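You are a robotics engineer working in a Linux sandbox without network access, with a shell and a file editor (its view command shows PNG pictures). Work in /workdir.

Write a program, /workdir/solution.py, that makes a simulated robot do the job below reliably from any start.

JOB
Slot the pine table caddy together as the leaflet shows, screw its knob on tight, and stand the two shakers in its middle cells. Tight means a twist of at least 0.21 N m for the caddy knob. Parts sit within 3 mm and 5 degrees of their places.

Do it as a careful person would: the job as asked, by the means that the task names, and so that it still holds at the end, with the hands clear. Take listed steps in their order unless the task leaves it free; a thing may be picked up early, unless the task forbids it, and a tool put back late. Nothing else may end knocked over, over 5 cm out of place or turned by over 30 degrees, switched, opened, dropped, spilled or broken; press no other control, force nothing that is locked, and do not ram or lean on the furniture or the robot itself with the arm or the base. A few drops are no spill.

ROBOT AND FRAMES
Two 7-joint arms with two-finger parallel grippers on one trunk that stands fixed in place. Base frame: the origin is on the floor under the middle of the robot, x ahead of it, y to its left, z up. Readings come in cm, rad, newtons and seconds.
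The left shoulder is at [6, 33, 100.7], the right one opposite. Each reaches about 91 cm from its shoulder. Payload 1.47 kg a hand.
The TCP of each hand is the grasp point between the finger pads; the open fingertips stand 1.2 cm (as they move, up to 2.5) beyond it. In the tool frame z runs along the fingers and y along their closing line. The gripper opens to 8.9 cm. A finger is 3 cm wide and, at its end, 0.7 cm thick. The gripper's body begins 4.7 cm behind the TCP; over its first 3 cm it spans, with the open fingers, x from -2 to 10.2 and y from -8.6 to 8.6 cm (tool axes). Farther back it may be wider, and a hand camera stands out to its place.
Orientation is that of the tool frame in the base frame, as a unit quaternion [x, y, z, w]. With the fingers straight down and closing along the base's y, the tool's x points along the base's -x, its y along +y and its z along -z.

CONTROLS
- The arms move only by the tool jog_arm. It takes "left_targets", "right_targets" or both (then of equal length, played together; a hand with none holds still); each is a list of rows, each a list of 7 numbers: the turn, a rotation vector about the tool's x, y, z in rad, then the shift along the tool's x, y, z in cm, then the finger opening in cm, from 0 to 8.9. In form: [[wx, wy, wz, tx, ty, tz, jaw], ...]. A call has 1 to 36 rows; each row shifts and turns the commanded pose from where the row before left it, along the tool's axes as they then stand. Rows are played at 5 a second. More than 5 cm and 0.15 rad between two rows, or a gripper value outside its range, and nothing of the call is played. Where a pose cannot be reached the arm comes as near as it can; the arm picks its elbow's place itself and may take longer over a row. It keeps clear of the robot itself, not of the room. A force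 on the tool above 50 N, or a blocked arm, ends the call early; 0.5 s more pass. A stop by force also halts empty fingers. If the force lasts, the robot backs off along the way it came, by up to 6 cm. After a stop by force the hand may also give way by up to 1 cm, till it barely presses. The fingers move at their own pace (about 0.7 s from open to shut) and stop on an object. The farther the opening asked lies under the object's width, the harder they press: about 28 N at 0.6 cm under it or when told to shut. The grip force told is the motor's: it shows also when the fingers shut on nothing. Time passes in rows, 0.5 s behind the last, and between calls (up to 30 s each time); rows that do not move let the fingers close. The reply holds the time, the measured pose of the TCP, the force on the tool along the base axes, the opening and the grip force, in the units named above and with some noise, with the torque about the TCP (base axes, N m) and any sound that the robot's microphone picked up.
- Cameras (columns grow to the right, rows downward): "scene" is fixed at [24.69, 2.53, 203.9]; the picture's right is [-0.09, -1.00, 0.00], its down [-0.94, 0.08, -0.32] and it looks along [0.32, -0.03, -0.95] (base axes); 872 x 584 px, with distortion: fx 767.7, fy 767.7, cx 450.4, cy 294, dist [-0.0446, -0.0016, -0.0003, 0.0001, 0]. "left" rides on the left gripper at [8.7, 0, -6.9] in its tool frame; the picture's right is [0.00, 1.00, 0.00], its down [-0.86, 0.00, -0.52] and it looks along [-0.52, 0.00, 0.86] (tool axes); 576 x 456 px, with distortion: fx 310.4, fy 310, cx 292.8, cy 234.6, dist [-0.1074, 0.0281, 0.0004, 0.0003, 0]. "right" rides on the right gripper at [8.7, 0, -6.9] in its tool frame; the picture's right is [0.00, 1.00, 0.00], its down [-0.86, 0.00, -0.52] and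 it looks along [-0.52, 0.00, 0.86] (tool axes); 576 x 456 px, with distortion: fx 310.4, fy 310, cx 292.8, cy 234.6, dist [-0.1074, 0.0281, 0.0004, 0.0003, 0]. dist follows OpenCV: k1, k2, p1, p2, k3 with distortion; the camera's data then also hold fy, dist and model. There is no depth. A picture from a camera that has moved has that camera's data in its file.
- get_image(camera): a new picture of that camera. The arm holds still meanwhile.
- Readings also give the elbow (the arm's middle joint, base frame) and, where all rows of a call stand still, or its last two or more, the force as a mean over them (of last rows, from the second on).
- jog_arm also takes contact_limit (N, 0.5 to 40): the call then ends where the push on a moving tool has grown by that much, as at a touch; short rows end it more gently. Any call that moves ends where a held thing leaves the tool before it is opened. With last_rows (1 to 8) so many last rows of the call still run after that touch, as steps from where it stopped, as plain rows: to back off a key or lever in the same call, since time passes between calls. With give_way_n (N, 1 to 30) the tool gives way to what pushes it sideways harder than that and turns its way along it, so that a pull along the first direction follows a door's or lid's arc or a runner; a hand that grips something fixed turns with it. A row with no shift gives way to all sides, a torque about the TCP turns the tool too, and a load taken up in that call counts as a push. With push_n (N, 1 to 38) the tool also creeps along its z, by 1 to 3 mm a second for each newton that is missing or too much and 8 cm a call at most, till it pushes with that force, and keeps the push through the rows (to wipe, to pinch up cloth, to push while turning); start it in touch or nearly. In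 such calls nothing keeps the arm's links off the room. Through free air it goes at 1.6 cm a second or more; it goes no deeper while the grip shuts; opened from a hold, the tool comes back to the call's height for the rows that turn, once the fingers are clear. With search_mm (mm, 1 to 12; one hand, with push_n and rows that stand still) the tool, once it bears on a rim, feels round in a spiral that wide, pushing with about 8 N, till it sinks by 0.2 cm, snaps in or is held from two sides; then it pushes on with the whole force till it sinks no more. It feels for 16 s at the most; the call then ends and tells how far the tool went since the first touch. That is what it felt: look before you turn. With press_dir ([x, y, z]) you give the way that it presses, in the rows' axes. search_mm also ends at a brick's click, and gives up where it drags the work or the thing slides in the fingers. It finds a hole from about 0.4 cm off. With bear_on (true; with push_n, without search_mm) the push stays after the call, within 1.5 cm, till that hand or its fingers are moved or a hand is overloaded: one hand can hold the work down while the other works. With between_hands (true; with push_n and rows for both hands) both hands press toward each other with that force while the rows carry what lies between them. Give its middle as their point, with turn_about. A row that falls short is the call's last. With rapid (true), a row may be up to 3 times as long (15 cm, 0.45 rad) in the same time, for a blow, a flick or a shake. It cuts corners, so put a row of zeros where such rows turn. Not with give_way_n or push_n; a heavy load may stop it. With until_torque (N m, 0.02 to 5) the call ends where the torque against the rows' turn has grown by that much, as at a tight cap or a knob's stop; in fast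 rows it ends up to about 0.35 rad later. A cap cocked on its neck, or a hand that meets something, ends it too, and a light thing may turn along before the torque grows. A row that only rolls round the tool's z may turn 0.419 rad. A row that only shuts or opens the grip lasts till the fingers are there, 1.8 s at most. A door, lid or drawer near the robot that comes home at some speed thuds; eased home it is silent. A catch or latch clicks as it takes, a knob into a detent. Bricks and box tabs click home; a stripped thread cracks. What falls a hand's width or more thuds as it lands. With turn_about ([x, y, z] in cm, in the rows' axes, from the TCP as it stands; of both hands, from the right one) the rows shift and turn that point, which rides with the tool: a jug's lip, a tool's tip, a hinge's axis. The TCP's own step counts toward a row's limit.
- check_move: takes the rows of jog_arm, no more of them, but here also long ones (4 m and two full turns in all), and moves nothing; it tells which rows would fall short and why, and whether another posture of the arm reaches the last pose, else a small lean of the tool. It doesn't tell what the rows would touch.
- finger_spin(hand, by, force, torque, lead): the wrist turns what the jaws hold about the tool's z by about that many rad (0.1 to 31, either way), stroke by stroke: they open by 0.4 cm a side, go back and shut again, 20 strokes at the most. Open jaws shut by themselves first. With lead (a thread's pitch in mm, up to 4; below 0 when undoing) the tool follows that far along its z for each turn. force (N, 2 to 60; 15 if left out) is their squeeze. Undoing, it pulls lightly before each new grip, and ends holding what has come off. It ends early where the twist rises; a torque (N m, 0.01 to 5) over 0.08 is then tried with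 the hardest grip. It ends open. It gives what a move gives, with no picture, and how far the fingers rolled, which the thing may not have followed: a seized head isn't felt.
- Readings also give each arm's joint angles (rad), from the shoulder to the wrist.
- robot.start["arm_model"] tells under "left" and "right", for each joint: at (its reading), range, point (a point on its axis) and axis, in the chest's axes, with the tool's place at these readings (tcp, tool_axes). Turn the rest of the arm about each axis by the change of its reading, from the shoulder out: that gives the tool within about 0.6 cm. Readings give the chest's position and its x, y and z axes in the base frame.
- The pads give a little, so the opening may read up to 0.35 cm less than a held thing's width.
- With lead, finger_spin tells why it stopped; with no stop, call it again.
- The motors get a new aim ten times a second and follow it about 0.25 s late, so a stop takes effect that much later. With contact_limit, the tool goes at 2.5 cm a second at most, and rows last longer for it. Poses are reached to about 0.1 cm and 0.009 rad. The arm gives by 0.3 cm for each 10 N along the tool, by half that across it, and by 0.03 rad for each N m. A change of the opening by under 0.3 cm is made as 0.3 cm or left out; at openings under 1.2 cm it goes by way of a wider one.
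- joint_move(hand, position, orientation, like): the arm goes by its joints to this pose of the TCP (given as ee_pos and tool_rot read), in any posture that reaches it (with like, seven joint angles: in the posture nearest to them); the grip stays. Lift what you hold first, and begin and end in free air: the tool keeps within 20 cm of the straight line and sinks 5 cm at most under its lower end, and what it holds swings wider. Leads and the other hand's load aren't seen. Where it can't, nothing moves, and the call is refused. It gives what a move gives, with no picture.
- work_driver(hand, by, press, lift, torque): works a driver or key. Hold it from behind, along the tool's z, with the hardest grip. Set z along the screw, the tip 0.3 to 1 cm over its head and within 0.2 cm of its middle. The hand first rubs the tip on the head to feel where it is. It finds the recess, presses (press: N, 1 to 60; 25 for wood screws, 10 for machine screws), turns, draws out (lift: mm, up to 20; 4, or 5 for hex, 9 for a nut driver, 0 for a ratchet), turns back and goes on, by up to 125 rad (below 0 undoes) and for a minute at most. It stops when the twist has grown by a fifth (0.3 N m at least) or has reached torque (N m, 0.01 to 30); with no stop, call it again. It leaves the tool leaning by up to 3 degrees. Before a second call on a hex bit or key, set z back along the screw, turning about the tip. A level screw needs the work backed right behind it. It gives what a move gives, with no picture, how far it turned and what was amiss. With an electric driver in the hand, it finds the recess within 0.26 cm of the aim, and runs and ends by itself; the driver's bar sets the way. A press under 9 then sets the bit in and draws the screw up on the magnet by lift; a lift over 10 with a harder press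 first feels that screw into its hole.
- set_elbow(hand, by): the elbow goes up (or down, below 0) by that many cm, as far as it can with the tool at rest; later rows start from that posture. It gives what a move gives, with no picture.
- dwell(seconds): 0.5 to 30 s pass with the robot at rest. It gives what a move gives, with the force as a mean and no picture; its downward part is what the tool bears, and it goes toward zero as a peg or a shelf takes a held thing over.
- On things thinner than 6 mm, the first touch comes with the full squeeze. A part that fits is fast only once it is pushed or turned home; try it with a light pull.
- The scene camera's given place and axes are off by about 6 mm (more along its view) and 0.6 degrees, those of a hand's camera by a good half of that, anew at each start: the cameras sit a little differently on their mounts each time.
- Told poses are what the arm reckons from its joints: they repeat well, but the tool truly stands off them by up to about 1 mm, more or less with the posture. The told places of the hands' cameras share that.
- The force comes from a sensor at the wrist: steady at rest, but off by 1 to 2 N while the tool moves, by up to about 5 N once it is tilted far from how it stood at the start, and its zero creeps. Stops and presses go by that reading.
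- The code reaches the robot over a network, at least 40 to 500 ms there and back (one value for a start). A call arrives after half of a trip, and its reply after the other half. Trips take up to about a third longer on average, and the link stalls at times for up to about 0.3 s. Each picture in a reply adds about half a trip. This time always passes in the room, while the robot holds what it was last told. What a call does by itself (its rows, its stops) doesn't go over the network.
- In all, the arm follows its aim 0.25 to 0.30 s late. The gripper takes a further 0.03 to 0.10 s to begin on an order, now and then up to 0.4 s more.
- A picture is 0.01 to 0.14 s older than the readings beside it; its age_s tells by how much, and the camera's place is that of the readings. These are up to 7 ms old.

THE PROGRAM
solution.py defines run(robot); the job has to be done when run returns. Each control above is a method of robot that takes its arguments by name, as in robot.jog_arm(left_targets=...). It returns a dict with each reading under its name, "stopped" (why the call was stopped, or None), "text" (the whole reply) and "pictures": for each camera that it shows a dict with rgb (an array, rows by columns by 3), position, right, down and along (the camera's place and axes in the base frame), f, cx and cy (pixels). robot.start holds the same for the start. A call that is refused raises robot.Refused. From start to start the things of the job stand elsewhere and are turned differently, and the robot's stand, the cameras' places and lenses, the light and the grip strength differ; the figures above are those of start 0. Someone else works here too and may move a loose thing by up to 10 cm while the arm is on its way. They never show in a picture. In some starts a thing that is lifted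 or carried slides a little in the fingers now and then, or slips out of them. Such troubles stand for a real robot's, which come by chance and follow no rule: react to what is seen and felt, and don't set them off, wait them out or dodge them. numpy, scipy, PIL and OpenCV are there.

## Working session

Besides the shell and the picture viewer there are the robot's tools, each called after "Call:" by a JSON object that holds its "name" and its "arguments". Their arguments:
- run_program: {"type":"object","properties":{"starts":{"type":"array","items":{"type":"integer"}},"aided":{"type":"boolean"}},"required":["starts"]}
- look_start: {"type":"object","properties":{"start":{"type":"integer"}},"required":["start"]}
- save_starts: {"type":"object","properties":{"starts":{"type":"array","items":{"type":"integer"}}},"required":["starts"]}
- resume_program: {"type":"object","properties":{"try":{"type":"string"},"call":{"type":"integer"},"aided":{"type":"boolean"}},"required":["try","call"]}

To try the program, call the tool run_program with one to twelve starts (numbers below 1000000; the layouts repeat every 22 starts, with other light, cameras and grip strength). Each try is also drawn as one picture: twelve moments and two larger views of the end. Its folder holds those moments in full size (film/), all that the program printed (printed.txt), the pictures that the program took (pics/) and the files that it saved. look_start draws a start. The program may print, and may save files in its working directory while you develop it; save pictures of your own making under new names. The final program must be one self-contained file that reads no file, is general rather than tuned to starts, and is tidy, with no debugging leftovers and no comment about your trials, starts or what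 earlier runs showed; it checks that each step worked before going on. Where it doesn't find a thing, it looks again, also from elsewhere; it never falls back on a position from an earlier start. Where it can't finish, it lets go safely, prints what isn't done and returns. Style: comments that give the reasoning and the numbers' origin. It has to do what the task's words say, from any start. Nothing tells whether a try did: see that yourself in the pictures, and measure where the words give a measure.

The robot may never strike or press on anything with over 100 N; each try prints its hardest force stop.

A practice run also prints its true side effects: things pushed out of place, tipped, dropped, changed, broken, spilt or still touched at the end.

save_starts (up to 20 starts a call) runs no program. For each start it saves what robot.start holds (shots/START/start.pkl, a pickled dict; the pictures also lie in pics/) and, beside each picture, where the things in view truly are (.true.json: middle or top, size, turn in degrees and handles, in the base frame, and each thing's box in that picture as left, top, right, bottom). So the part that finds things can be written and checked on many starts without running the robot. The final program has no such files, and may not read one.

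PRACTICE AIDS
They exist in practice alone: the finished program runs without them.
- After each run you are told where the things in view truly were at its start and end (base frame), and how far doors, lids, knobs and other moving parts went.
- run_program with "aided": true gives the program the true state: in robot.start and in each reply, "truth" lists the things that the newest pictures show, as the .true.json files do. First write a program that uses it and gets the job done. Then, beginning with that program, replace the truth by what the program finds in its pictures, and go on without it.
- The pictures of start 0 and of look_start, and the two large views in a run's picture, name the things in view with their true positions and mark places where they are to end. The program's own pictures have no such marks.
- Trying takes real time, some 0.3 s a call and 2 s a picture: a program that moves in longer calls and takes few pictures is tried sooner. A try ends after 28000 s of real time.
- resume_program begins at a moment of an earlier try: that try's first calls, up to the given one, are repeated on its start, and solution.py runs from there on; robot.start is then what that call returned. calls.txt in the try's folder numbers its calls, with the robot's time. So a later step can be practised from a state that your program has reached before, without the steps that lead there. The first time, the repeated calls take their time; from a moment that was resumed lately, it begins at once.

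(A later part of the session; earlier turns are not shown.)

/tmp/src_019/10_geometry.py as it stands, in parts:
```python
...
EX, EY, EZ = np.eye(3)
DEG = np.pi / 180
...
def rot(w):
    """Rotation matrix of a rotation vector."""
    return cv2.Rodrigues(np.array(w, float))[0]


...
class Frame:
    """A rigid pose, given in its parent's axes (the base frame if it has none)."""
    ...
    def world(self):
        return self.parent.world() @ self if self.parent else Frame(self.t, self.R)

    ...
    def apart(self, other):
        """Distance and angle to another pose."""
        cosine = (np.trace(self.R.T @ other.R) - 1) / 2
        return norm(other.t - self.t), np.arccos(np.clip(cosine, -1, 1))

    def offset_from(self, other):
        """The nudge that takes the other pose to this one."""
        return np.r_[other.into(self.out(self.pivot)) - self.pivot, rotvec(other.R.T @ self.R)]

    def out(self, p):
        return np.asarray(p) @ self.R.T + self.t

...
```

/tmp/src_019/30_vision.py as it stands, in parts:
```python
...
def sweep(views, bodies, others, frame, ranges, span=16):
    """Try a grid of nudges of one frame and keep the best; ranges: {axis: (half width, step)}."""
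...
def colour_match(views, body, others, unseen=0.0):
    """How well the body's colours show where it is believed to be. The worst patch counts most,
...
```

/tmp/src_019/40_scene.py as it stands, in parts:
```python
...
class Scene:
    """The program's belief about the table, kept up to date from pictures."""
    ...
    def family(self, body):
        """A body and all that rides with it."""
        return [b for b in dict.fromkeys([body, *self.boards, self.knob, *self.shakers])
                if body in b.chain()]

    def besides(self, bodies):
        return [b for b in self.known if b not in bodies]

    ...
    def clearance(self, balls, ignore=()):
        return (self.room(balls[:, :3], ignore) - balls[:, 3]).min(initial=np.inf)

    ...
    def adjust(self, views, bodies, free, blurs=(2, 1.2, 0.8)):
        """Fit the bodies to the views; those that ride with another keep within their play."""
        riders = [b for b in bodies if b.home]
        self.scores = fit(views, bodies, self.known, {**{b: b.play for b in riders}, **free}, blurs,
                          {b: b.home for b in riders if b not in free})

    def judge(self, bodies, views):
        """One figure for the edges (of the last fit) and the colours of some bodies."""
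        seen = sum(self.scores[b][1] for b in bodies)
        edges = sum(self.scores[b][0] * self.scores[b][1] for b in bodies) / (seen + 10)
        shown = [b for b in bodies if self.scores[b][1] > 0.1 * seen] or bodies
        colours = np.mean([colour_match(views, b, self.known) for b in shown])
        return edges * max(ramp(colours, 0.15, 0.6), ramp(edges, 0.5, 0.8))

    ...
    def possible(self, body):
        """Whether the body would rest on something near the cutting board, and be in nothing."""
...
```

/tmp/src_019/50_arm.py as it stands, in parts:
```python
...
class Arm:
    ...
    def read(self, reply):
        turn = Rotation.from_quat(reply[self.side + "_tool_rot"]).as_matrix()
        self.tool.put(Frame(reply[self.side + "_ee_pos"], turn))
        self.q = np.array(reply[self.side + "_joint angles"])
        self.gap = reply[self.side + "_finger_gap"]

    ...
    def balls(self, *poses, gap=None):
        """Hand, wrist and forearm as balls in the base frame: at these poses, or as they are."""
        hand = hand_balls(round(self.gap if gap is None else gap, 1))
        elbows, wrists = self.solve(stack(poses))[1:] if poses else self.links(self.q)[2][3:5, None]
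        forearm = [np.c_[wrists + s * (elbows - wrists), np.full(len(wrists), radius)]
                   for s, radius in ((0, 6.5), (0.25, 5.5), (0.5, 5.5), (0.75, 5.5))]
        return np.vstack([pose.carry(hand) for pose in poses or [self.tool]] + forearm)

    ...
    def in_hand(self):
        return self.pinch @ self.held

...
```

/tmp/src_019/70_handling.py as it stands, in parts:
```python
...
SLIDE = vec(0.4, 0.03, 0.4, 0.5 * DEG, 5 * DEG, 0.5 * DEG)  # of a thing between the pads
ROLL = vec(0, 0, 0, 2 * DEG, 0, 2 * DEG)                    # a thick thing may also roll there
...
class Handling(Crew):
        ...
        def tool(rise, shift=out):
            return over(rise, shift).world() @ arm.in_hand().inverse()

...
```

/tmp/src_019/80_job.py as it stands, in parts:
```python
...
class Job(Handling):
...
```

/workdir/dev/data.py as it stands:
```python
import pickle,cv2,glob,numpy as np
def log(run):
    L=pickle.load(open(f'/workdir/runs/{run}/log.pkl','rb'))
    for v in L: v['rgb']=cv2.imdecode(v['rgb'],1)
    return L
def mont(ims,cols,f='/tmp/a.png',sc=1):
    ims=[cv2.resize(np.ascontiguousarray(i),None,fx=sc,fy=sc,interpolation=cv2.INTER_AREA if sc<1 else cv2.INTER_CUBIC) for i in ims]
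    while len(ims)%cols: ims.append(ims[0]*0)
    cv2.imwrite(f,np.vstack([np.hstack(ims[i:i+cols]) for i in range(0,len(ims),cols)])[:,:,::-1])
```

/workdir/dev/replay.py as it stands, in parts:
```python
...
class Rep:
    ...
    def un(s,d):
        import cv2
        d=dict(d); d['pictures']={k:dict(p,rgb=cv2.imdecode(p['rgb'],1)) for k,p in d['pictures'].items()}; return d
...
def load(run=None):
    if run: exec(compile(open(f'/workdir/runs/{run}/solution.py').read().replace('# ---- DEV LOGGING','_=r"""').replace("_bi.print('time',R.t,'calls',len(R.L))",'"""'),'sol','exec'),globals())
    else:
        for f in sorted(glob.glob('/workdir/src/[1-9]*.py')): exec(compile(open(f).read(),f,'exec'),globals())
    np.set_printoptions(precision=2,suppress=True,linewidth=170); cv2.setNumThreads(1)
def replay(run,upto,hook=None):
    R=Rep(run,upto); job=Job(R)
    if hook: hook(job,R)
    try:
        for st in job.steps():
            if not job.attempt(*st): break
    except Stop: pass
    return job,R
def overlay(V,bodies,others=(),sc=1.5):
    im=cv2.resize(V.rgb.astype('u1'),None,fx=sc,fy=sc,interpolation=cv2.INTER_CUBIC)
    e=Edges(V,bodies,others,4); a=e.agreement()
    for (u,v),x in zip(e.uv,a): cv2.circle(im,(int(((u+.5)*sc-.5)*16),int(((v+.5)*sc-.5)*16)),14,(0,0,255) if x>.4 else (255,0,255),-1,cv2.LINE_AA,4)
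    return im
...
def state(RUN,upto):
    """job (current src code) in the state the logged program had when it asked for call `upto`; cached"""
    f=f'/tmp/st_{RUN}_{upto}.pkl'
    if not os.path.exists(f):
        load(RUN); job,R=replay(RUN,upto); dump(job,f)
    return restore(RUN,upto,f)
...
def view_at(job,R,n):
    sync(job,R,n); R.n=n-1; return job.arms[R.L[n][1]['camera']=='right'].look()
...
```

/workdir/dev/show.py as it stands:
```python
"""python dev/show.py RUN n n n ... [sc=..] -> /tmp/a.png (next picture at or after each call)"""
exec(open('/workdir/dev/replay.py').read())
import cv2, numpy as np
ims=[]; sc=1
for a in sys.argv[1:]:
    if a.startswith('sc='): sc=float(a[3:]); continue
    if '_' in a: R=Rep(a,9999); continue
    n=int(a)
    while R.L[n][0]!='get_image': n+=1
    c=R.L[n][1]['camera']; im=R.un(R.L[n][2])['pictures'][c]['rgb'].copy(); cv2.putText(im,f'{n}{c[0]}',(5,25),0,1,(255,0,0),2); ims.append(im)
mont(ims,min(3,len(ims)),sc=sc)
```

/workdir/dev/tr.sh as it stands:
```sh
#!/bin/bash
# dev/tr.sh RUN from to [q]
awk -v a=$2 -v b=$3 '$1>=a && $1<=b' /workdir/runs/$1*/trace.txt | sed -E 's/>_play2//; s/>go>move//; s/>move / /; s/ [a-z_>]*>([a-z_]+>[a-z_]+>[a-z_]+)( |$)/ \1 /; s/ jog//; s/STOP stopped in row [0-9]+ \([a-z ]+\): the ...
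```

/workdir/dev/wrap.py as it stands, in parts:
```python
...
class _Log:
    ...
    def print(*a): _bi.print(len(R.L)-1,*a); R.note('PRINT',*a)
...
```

View /tmp/a71.png

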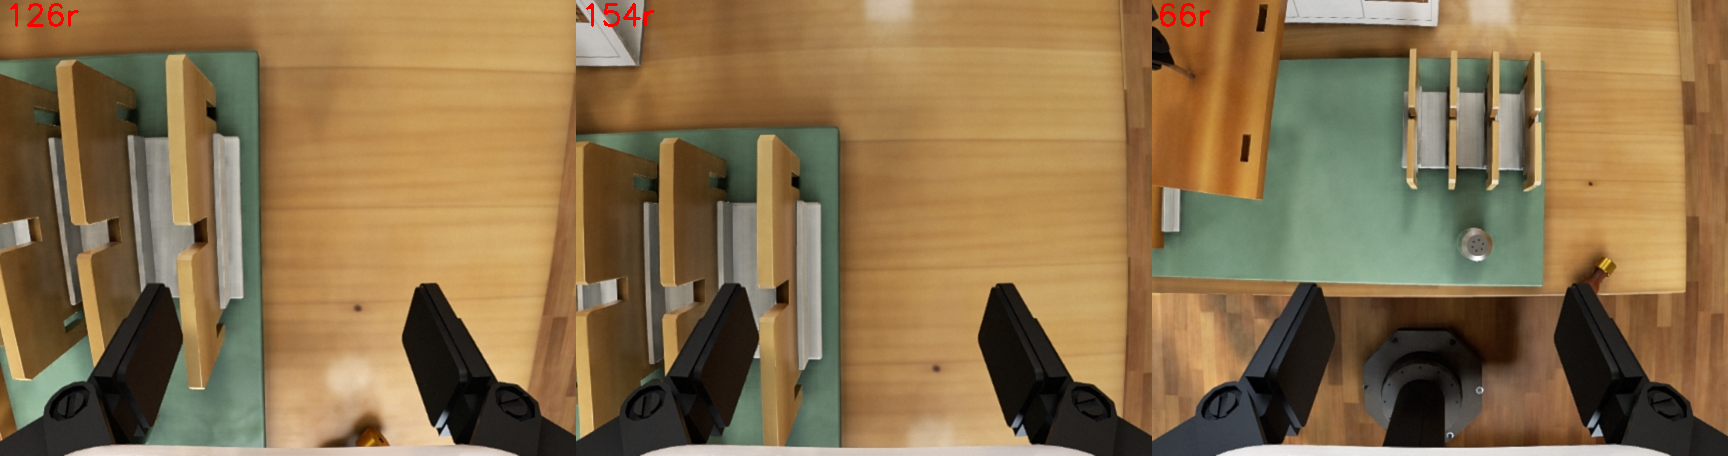

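```bash
cd /workdir && cat > /tmp/t1.py <<'E'
exec(open('/workdir/dev/replay.py').read())
RUN='019_start71'
load(RUN)
def hook(job,R):
    st=Scene.settle; po=Scene.possible
    def settle(s,b,v,w=1.0):
        t0=b.world().t.copy(); r=st(s,b,v,w)
        if b is s.short_rack: print(R.n,'settle',t0,'->',b.world().t,'%.2f'%r,[('%.2f %d'%s.scores[x]) for x in s.family(b)],[round(colour_match(v,x,s.known),2) for x in s.family(b)],s.possible(b))
        return r
    Scene.settle=settle
job,R=replay(RUN,70,hook)
print(job.scene.short_rack.t, job.scene.mat.t)
E
python3 /tmp/t1.py 2>&1 | cut -c1-220; python3 dev/show.py 019_start71 1 4 sc=1
```

```text
4 settle [ 73.6  -13.6   75.48] -> [ 73.11 -14.11  76.  ] 0.34 ['0.47 367', '0.46 366', '0.41 191', '0.63 149', '0.42 155'] [np.float32(0.6), np.float32(0.84), np.float32(0.78), np.float32(0.1), np.float32(0.1)] True
4 settle [ 76.4  -13.6   75.48] -> [ 75.25 -14.12  76.09] 0.39 ['0.47 405', '0.32 407', '0.38 197', '0.29 56', '0.43 156'] [np.float32(0.52), np.float32(0.88), np.float32(0.83), np.float32(0.2), np.float32(0.18)] True
4 settle [ 73.2  -18.4   75.48] -> [ 73.74 -18.94  74.77] 0.40 ['0.38 264', '0.02 223', '0.73 139', '0.83 86', '0.46 258'] [0.0, np.float32(1.0), np.float32(0.94), np.float32(1.0), np.float32(0.93)] True
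4 settle [73.6  -8.4  75.48] -> [73.16 -8.86 75.97] 0.25 ['0.32 509', '0.13 419', '0.46 364', '0.44 178', '0.32 149'] [np.float32(0.43), np.float32(0.02), np.float32(0.84), np.float32(0.77), np.float32(0.1)] True
lay the caddy floor ready: the caddy floor met something above the table
66 settle [ 73.44 -17.75  74.36] -> [ 73.49 -17.62  74.45] 0.52 ['0.46 267', '0.03 212', '0.77 209', '0.76 156', '0.86 112'] [0.0, np.float32(1.0), np.float32(0.99), np.float32(1.0), np.float32(1.0)] True
stop at 70 get_image
[ 73.49 -17.62  74.45] [68.61 12.92 75.01]
```

View /tmp/a.png

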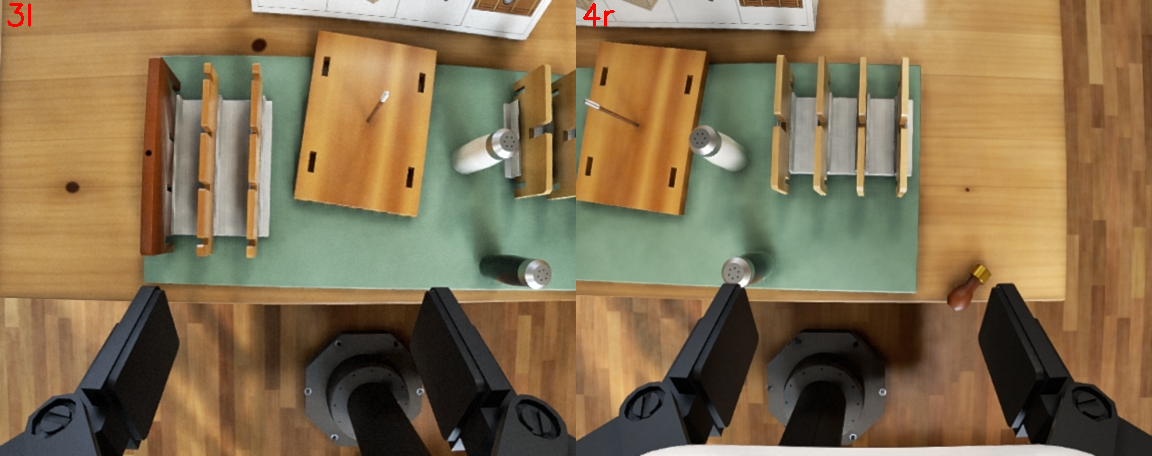

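```bash
cd /workdir && grep -n "pic" runs/019_start69/trace.txt | awk '{print $1,$4,$5}' | sed 's/^[0-9]*://' | tr '\n' ';' | sed 's/>look//g; s/place_[a-z_]*>//g; s/fit_in>//g' | cut -c1-1500; python3 dev/show.py 019_start69 119 132 136 139 146 150 sc=0.8
```

```text
3 l survey;4 r survey;7 l survey;9 l survey;11 l survey;13 l survey;16 r survey;18 r survey;20 r survey;22 r survey;25 l make_room>put_aside>set_down>take;32 l make_room>put_aside>set_down;37 l make_room>put_aside>set_down;40 r set_down>take;46 r set_down;51 r set_down;55 l take;63 l line_up>sight_caddy;64 r line_up>sight_caddy;66 l line_up>sight_caddy;67 r line_up>sight_caddy;73 l verify>sight_caddy;74 r verify>sight_caddy;77 l take;89 l line_up>sight_caddy;90 r line_up>sight_caddy;92 l line_up>sight_caddy;93 r line_up>sight_caddy;99 l verify>sight_caddy;100 r verify>sight_caddy;103 r take;110 r line_up>sight_caddy;111 l line_up>sight_caddy;113 r line_up>sight_caddy;114 l line_up>sight_caddy;118 r verify>sight_caddy;119 l verify>sight_caddy;122 r take;131 r line_up>sight_caddy;132 l line_up>sight_caddy;136 l take_stock>overview;139 l take_stock>overview;145 r line_up>sight_caddy;146 l line_up>sight_caddy;148 r line_up>sight_caddy;149 l line_up>sight_caddy;153 r verify>sight_caddy;154 l verify>sight_caddy;158 r take;165 r line_up>sight_caddy;166 l line_up>sight_caddy;168 r line_up>sight_caddy;169 l line_up>sight_caddy;175 r verify>sight_caddy;176 l verify>sight_caddy;179 r take;186 r line_up>sight_caddy;187 l line_up>sight_caddy;189 r line_up>sight_caddy;190 l line_up>sight_caddy;195 r verify>sight_caddy;196 l verify>sight_caddy;199 l take;201 l take>take_stock>overview;203 r take>take_stock>overview;206 l take;215 l line_up>sight_caddy;216 r line_up>sight_caddy;218 l line_up
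```

View /tmp/a.png

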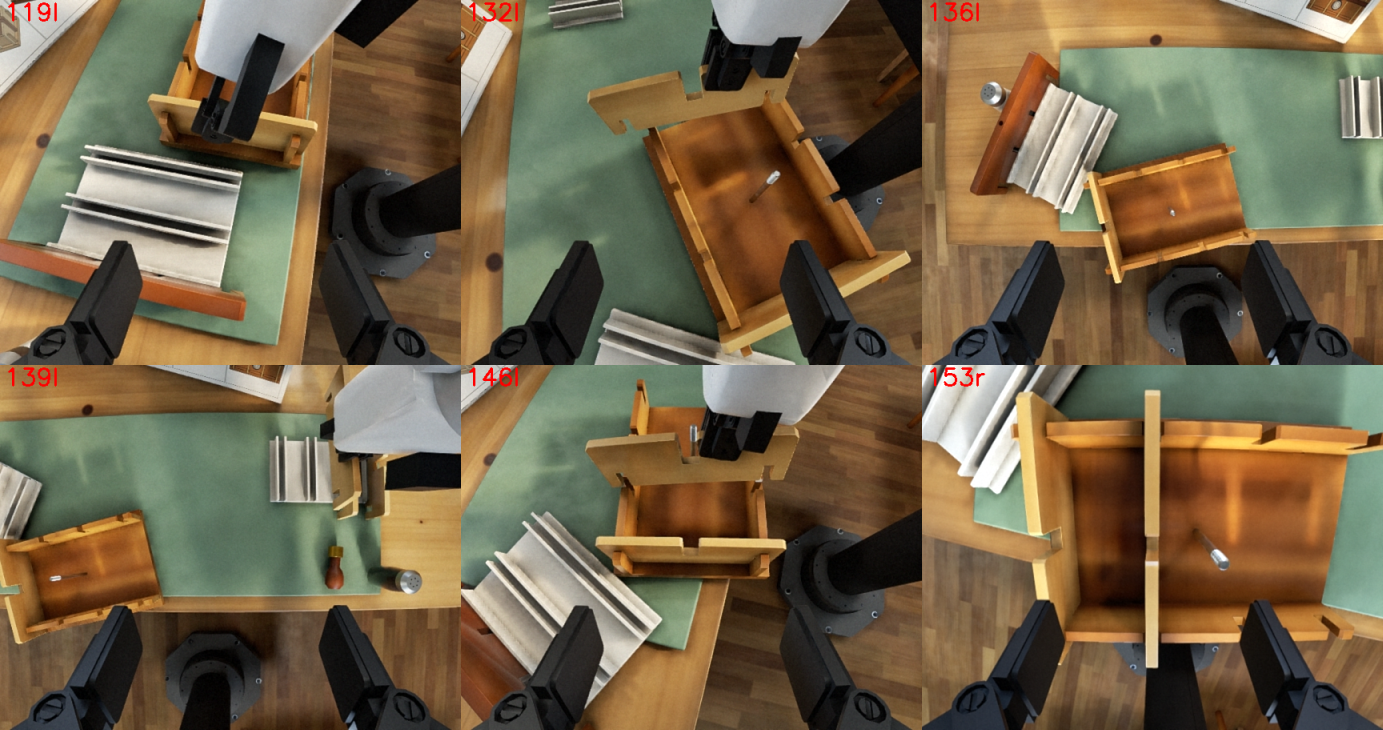

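```bash
cd /workdir && cat > /tmp/t2.py <<'E'
exec(open('/workdir/dev/replay.py').read())
job,R=state('019_start69',127)
s=job.scene; a=job.arms[1]
print('floor',s.floor.t,'rack',s.long_rack.t,'held',a.held.name,a.held.world().t, 'in hand',a.in_hand().t)
p=a.tool.world()
for r in R.L[127][1]['right_targets']:
    r=np.array(r); p=p@Frame(r[3:6],rot(r[:3]))
    lo=a.load(p); print(p.t,'board low %.1f'%lo[:,2].min(),'clear load %.1f hand %.1f'%(s.clearance(lo,[a.held]),s.clearance(a.balls(p),[a.held])))
for n in range(126,131):
    d=R.L[n][2]; print(n,d['time'],d['right_wrist_force'],d['left_wrist_force'],d['right_ee_pos'],d['left_ee_pos'],[l for l in d['text'].split('\n') if not l.startswith(('left','right','time','chest'))][:4])
E
python3 /tmp/t2.py 2>&1 | cut -c1-260; python3 dev/show.py 019_start69 118 122 131 sc=0.9; grep -h "side effects" runs/018_start44/printed.txt | head -2; ls runs/019_start69 runs/019_start69/film
```

```text
stop at 127 jog_arm
floor [61.81  4.19 74.74] rack [69.14 25.63 74.69] held cross board [ 74.78 -23.01  77.82] in hand [1.58 0.02 5.81]
[ 72.23 -23.02  84.27] board low 78.8 clear load 1.9 hand 3.7
[ 71.67 -21.71  84.27] board low 78.8 clear load 1.9 hand 4.6
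[ 70.56 -19.1   84.27] board low 78.8 clear load 2.0 hand 4.7
[ 69.45 -16.48  84.27] board low 78.8 clear load 1.9 hand 4.7
[ 68.34 -13.86  84.27] board low 78.8 clear load 3.3 hand 5.1
[ 67.41 -11.67  85.23] board low 79.8 clear load 4.3 hand 3.6
[ 66.77 -10.16  87.54] board low 82.1 clear load 3.1 hand 4.7
[65.81 -7.9  88.27] board low 82.8 clear load 2.1 hand 5.3
[64.7  -5.29 88.27] board low 82.8 clear load 2.1 hand 5.6
[63.59 -2.67 88.27] board low 82.8 clear load 2.1 hand 5.6
[62.54 -0.18 88.56] board low 83.1 clear load 2.4 hand 3.2
[61.87  1.39 90.83] board low 85.4 clear load 2.9 hand 3.7
[61.06  3.29 92.27] board low 86.8 clear load 2.2 hand 4.9
[59.95  5.91 92.27] board low 86.8 clear load 2.2 hand 5.1
[59.47  7.04 91.67] board low 86.2 clear load 2.6 hand 4.9
[59.24  7.58 91.27] board low 85.8 clear load 2.9 hand 4.8
[59.24  7.58 91.27] board low 85.8 clear load 2.9 hand 4.8
126 247.5 [0.1, -0.2, -0.2] [0.4, 0.0, -0.3] [72.23, -23.02, 83.27] [58.67, 29.16, 91.19] []
127 251.7 [0.2, -0.3, 0.0] [0.1, 0.1, -0.4] [59.08, 7.57, 91.15] [58.67, 29.17, 91.19] []
128 253.1 [-0.1, -0.4, 5.5] [-0.3, -0.1, -0.5] [59.38, 7.66, 89.0] [58.66, 29.16, 91.2] []
129 254.0 [-0.2, 0.1, 6.1] [-0.2, 0.0, -0.5] [59.2, 7.64, 88.36] [58.66, 29.16, 91.2] []
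130 255.9 [-0.2, 0.2, 5.8] [0.3, -0.1, -0.3] [59.2, 7.63, 88.32] [64.35, 22.37, 91.13] []
runs/019_start69:
calls.txt
film
film.png
log.pkl
pics
printed.txt
solution.py
trace.txt

runs/019_start69/film:
00_0s.png
01_34s.png
02_75s.png
03_109s.png
04_142s.png
05_181s.png
06_230s.png
07_303s.png
08_385s.png
09_507s.png
10_636s.png
11_764s.png
```

View /tmp/a.png

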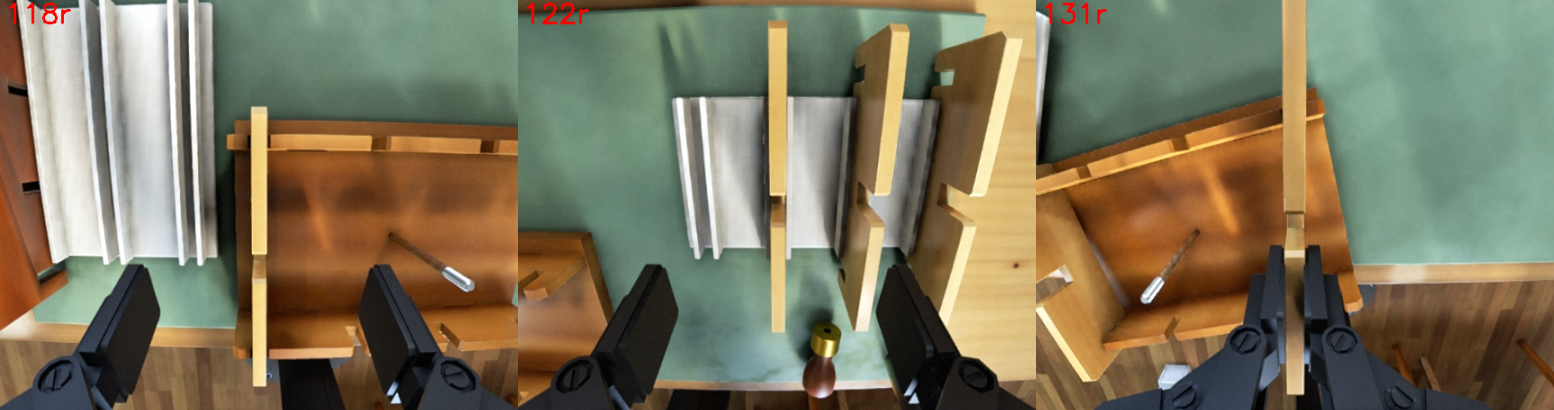

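```bash
cd /workdir && cat > /tmp/t3.py <<'E'
exec(open('/workdir/dev/replay.py').read())
import sys
for RUN in sys.argv[1:]:
    load(RUN); out=[]
    def hook(job,R):
        sh=Job.sight_held; ho=Arm.hold
        def hold(a,b,p): ho(a,b,p); a.first=a.in_hand(); a.n=0
        def sight(j,a,v):
            r=sh(j,a,v); a.n+=1
            if a.n==1:
                b=a.held; T=a.tool.world(); d=(T@a.in_hand()).out(b.balls[:,:3])-(T@a.first).out(b.balls[:,:3])
                out.append('%d %s sag %.1f turn %.0f'%(R.n,b.name[:6],-d[:,2].min(),a.in_hand().apart(a.first)[1]/DEG))
            return r
        Job.sight_held=sight; Arm.hold=hold
    job,R=replay(RUN,9999,hook)
    print(RUN,R.n,len(R.L),'|'.join(o for o in out if float(o.split()[-3])>0.35 or float(o.split()[-1])>3.5),len(out),flush=True)
E
(python3 /tmp/t3.py 019_start66 019_start67 019_start68 019_start70 019_start72 > /tmp/o1.txt 2>&1 &) ; timeout 560 python3 /tmp/t3.py 019_start69 019_start73 019_start74 019_start75 2>&1 | grep ^019 | cut -c1-400; grep ^019 /tmp/o1.txt | cut -c1-400
```

```text
019_start69 398 401 146 cross  sag 2.5 turn 6|166 cross  sag 0.8 turn 3|187 cross  sag 0.8 turn 1|216 middle sag 0.9 turn 3 13
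019_start73 386 389 372 shaker sag 0.2 turn 4 13
019_start74 339 342 61 side r sag 0.9 turn 1|85 side r sag 0.7 turn 1|298 shaker sag 0.1 turn 5 12
019_start75 391 394 90 caddy  sag 0.4 turn 1|106 side r sag 0.5 turn 0 14
019_start66 349 354 304 shaker sag 0.1 turn 4 12
019_start67 375 379 327 shaker sag -0.5 turn 31 13
019_start68 378 381 77 side r sag 0.4 turn 1|166 cross  sag 1.4 turn 1 13
```

```bash
cd /workdir
grep ^019 /tmp/o1.txt | tail -2 | cut -c1-300; cat > /tmp/t4.py <<'E'
exec(open('/workdir/dev/replay.py').read())
import sys
for arg in sys.argv[1:]:
    RUN,upto=arg.split(':'); load(RUN); out=[]
    def hook(job,R):
        st=Scene.settle
        def settle(s,b,v,w=1.0):
            t0=b.world().t.copy(); r=st(s,b,v,w)
            if b is s.floor and R.n>22 and b in s.known: out.append('%d(%.1f %.1f)%.2f[e%.2f n%d]'%(R.n,*t0[:2],r,*s.scores[b]))
            return r
        Scene.settle=settle
    job,R=replay(RUN,int(upto),hook)
    print(RUN,' '.join(out),flush=True)
E
python3 /tmp/t4.py 019_start76:70 019_start73:50 019_start75:90 2>&1 | grep ^019 | cut -c1-900; python3 dev/show.py 019_start76 39 47 54 019_start73 38 019_start75 77 sc=0.7
```

```text
019_start68 378 381 77 side r sag 0.4 turn 1|166 cross  sag 1.4 turn 1 13
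019_start70 404 407 140 cross  sag 0.7 turn 3|219 knob sag 0.1 turn 7|341 shaker sag 0.0 turn 4 13
019_start76 25(74.2 14.3)0.80[e0.83 n252] 39(74.2 14.3)0.03[e0.58 n87] 44(74.2 14.3)0.84[e0.85 n647] 47(74.2 14.2)0.09[e0.62 n81] 51(74.2 14.2)0.83[e0.84 n648] 54(74.2 14.2)0.28[e0.68 n136] 58(74.2 14.2)0.84[e0.85 n647] 61(74.2 14.3)0.45[e0.49 n135]
019_start73 25(71.8 13.5)0.77[e0.79 n382] 25(71.7 13.6)0.77[e0.79 n382] 36(62.7 11.2)0.71[e0.72 n379] 36(62.7 11.1)0.70[e0.72 n379] 38(62.7 11.1)0.04[e0.04 n194] 43(62.7 11.1)0.01[e0.25 n781] 43(62.7 11.1)0.01[e0.25 n781] 46(71.0 8.9)0.77[e0.79 n384] 46(70.9 8.9)0.77[e0.79 n384]
019_start75 25(74.2 12.7)0.70[e0.74 n145] 42(74.2 12.7)0.78[e0.79 n649] 52(74.2 12.8)0.28[e0.72 n72] 57(74.2 12.8)0.18[e0.67 n78] 61(74.2 12.8)0.78[e0.79 n649] 64(74.2 12.8)0.80[e0.82 n392] 64(74.1 12.7)0.80[e0.82 n392] 75(61.7 10.7)0.79[e0.81 n393] 75(61.7 10.7)0.79[e0.81 n393] 77(61.7 10.7)0.13[e0.14 n105] 81(61.7 10.7)0.00[e0.25 n721] 81(61.7 10.7)0.00[e0.25 n721] 84(70.9 13.8)0.82[e0.85 n383] 84(70.9 13.7)0.82[e0.85 n383]
```

View /tmp/a.png

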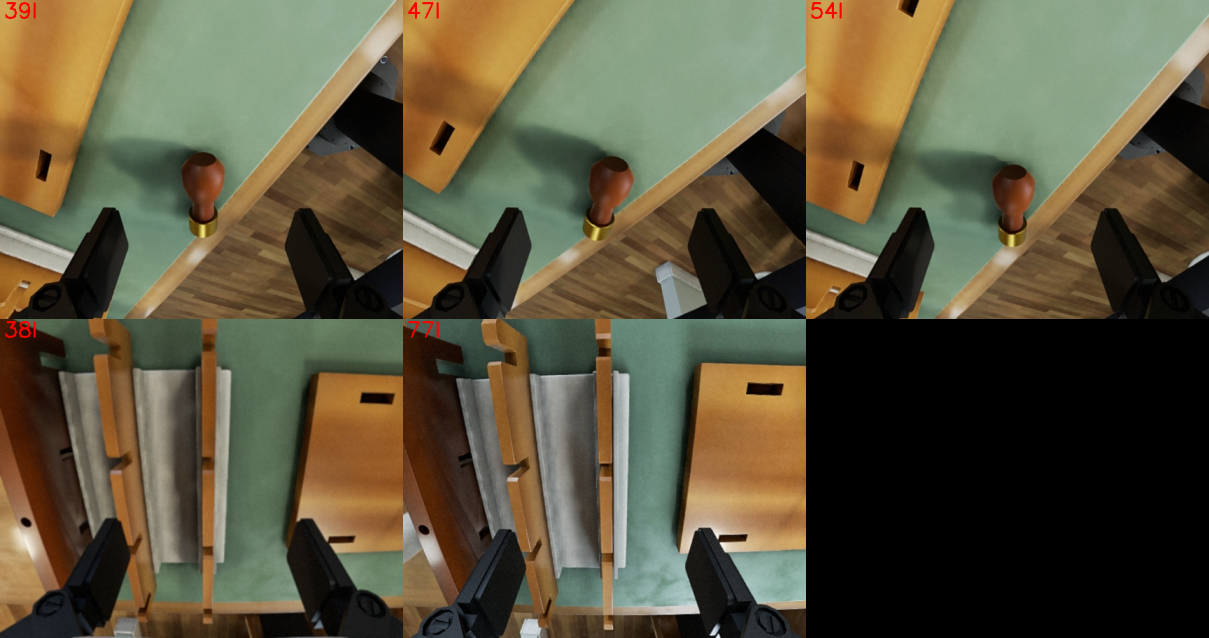

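```bash
cd /workdir && dev/tr.sh 019_start67 318 378 | cut -c1-110 | grep -v "pic " ; cat > /tmp/t5.py <<'E'
exec(open('/workdir/dev/replay.py').read())
RUN='019_start67'; load(RUN)
def hook(job,R):
    of=Job.offset; sh=Job.sight_held
    def offset(j,b,seat,v):
        r=of(j,b,seat,v); print(R.n,b.name,np.array(r),'%.2f'%j.scene.judge([b],v),j.scene.scores[b]); return r
    def sight(j,a,v):
        r=sh(j,a,v)
        if R.n>300: print(R.n,'held %.2f'%r,a.held.world().t,a.held.world().R[:,2])
        return r
    Job.offset=offset; Job.sight_held=sight
job,R=replay(RUN,9999,hook)
E
python3 /tmp/t5.py 2>&1 | tail -16 | cut -c1-160; python3 dev/show.py 019_start67 319 327 367 368 375 376 sc=0.7
```

```text
318 t679 l take>withdraw>travel  p 50.1 49.0 100.6 g 8.8 
319 t685 r set_down>take>travel  p 68.8 -44.2 82.1 g 8.8 
321 t687 r set_down>take>close_on  p 68.7 -44.1 82.1 g 6.2 
322 t690 r set_down>take>close_on c6 p 68.7 -44.1 76.9 g 6.2 
323 t692 r take>close_on>set_jaw  p 68.7 -44.2 76.9 g 3.6 
324 t694 r put_aside>set_down>take  p 68.8 -44.1 79.4 g 3.6 
325 t703 r put_aside>set_down>travel  p 64.2 -16.4 83.4 g 3.6 
326 t704 r put_aside>set_down>travel  p 64.1 -16.3 82.7 g 3.6 
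328 t707 r place_shaker>put_aside>set_down  p 64.5 -17.4 82.8 g 3.6 
329 t709 r put_aside>set_down>feel c4 p 64.5 -17.4 81.6 g 3.6 STOPF
330 t710 r put_aside>set_down>feel c4 p 64.5 -17.4 81.6 g 3.6 STOPF
331 t713 r put_aside>set_down>release  p 64.4 -17.3 90.6 g 6.0 
332 t714 r set_down>release>set_jaw  p 64.4 -17.3 90.6 g 8.8 
334 t718 l take_stock>overview>travel  p 56.6 20.5 107.3 g 8.8 
336 t722 r take_stock>overview>travel  p 57.0 -20.5 107.3 g 8.8 
338 t725 r locate>overview>travel  p 48.9 -15.0 97.3 g 8.8 
340 t727 r locate>overview>travel  p 62.1 -14.9 97.2 g 8.8 
342 t760 l take>withdraw>travel  p 50.0 48.9 100.7 g 8.8 
343 t764 r fit_in>take>travel  p 65.1 -9.4 82.8 g 8.8 
345 t766 r fit_in>take>close_on  p 65.1 -9.2 82.8 g 5.8 
346 t770 r fit_in>take>close_on c6 p 65.1 -9.3 77.9 g 5.8 
347 t772 r take>close_on>set_jaw  p 65.1 -9.3 78.0 g 3.4 
348 t773 r bring>fit_in>take  p 65.1 -9.3 80.5 g 3.4 
349 t777 r fit_in>travel>swing_over  p 65.1 -9.2 109.4 g 3.4 
350 t780 joi r travel>swing_over>swing_to  p 62.2 -5.9 105.0 g 3.4 
351 t782 joi r travel>swing_over>swing_to  p 57.2 6.8 109.5 g 3.4 
352 t784 r bring>fit_in>travel  p 57.1 6.8 109.4 g 3.4 
353 t786 r bring>fit_in>travel  p 57.2 6.7 93.7 g 3.4 
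354 t791 l fit_in>post_watcher>travel  p 63.0 20.9 93.7 g 8.8 
357 t794 r bring>fit_in>line_up  p 58.3 7.0 92.3 g 3.4 
360 t797 r bring>fit_in>line_up  p 58.2 7.1 92.3 g 3.4 
361 t798 r bring>fit_in>line_up  p 58.3 7.0 92.3 g 3.4 
362 t803 r fit_in>lower>feel c5 p 58.2 7.0 85.4 g 3.4 
363 t804 r place_shaker>bring>fit_in  p 58.7 7.0 85.4 g 3.4 
364 t806 r fit_in>lower>feel c5 p 58.7 7.0 84.5 g 3.4 STOPF
365 t810 r bring>fit_in>release  p 58.7 7.1 95.0 g 5.8 
366 t811 r fit_in>release>set_jaw  p 58.7 7.1 95.0 g 8.8 
368 t811 PRINT stand shaker 2 in its cell: the shaker doesn't sit in its place
369 t817 l take_stock>overview>travel  p 56.7 20.5 107.3 g 8.8 
371 t820 r take_stock>overview>travel  p 57.0 -20.4 107.5 g 8.8 
373 t825 l is_in>look_at>travel  p 54.6 14.5 90.9 g 8.8 
375 t825 == stand shaker 2 in its cell True
376 t830 l finish>withdraw>travel  p 50.0 48.9 100.7 g 8.8 
377 t832 joi r travel>swing_over>swing_to  p 49.9 -49.0 100.6 g 8.8 
378 t833 r finish>withdraw>travel  p 50.0 -49.0 100.7 g 8.8 
378 t833 PRINT The caddy is done.
122 cross board [ 0.07 -0.03  0.  ] 0.80 (np.float64(0.8321181814319887), 216)
143 cross board [0.11 0.09 0.01] 0.76 (np.float64(0.7844609621140104), 335)
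163 cross board [ 0.07 -0.01  0.01] 0.81 (np.float64(0.8335115975290531), 293)
184 middle rail [0.1  0.01 0.01] 0.73 (np.float64(0.7602808427838211), 246)
208 knob [0.08 0.04 0.02] 0.61 (np.float64(0.6318651727070844), 250)
271 knob [ 0.02 -0.02  0.  ] 0.58 (np.float64(0.6055866031056044), 267)
303 held 0.78 [67.52  6.18 83.91] [-0. -0.  1.]
306 held 0.82 [67.52  6.21 83.82] [-0. -0.  1.]
309 held 0.80 [67.51  6.22 83.86] [-0. -0.  1.]
317 shaker [0.02 0.   0.  ] 0.83 (np.float64(0.8567233779998532), 296)
327 held 0.48 [ 63.08 -11.08  78.43] [ 0.13 -0.48  0.87]
356 held 0.65 [58.32  6.02 85.45] [ 0.02 -0.01  1.  ]
359 held 0.64 [59.67  6.29 84.05] [-0.01 -0.01  1.  ]
368 shaker [ 0.27 -0.01  0.05] 0.71 (np.float64(0.7594550910506089), 146)
stand shaker 2 in its cell: the shaker doesn't sit in its place
375 shaker [ 0.05 -0.04  0.  ] 0.76 (np.float64(0.7811160430944164), 335)Traceback (most recent call last):
  File "/workdir/dev/show.py", line 9, in <module>
    while R.L[n][0]!='get_image': n+=1
          ~~~^^^
IndexError: list index out of range
```

View /tmp/a.png

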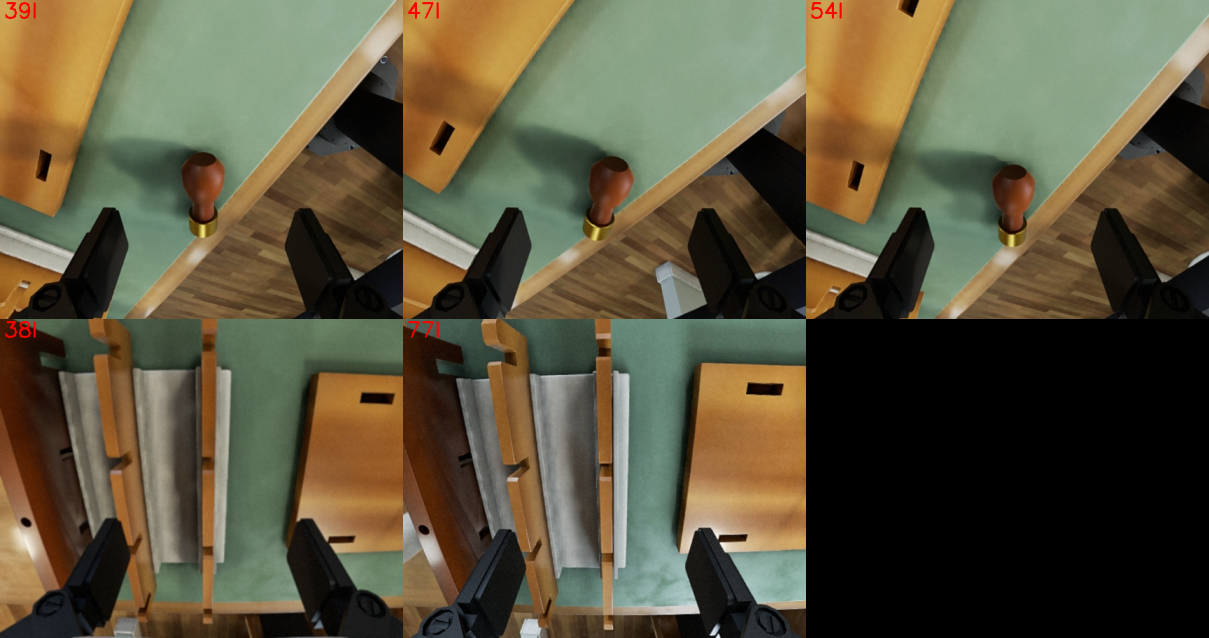

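```bash
cd /workdir && cat > /tmp/t6.py <<'E'
exec(open('/workdir/dev/replay.py').read())
job,R=state('019_start67',327); s=job.scene; a=job.arms[1]; b=a.held
v=view_at(job,R,327); ims=[overlay(v,[b],s.known,1)]
print('before',b.world().t,b.world().R[:,2],'tool z',a.tool.R[:,2],'y',a.tool.R[:,1])
p0=Frame(a.pinch.t,a.pinch.R); others=s.besides([b]); pinch=a.pinch
for slant in (0,-12,12,-24,24):
    pinch.t, pinch.R = p0.t.copy(), p0.R @ rot(EY * slant * DEG)
    sweep([v], [b], others, pinch, {0: (1, 0.125), 2: (1, 0.125), 4: (6 * DEG, DEG)}, 24)
    s.adjust([v], [b], {pinch: SLIDE + ROLL})
    print(slant,s.scores[b],pinch.offset_from(p0)*[1,1,1,57,57,57],colour_match([v],b,s.known))
    if slant in(0,24,-24): ims.append(overlay(v,[b],s.known,1))
ims+=[R.un(R.L[n][2])['pictures']['right']['rgb'] for n in (320,333)]
mont(ims,3,sc=0.9)
E
python3 /tmp/t6.py 2>&1 | tail -7 | cut -c1-200
```

```text
stop at 327 get_image
before [ 63.87 -14.94  76.78] [0.   0.01 1.  ] tool z [-0.26  0.85 -0.46] y [ 0.96  0.18 -0.2 ]
0 (np.float64(0.24403267108273768), 105) [ 0.54 -0.02 -0.7   0.07  3.66  0.05] 0.8501584
-12 (np.float64(0.28865833618756387), 117) [-0.7   0.03  0.79  0.42 -6.71  0.9 ] 0.90173817
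12 (np.float64(0.46871346119031254), 76) [-0.07  0.03  1.18  2.17 15.63  3.07] 0.9534406
-24 (np.float64(0.22684386470044593), 131) [ -0.63   0.03   0.36   0.31 -14.72  -0.01] 0.7366964
24 (np.float64(0.47731254970881715), 68) [ 1.19 -0.01  0.41  2.62 30.27  2.8 ] 0.73804325
```

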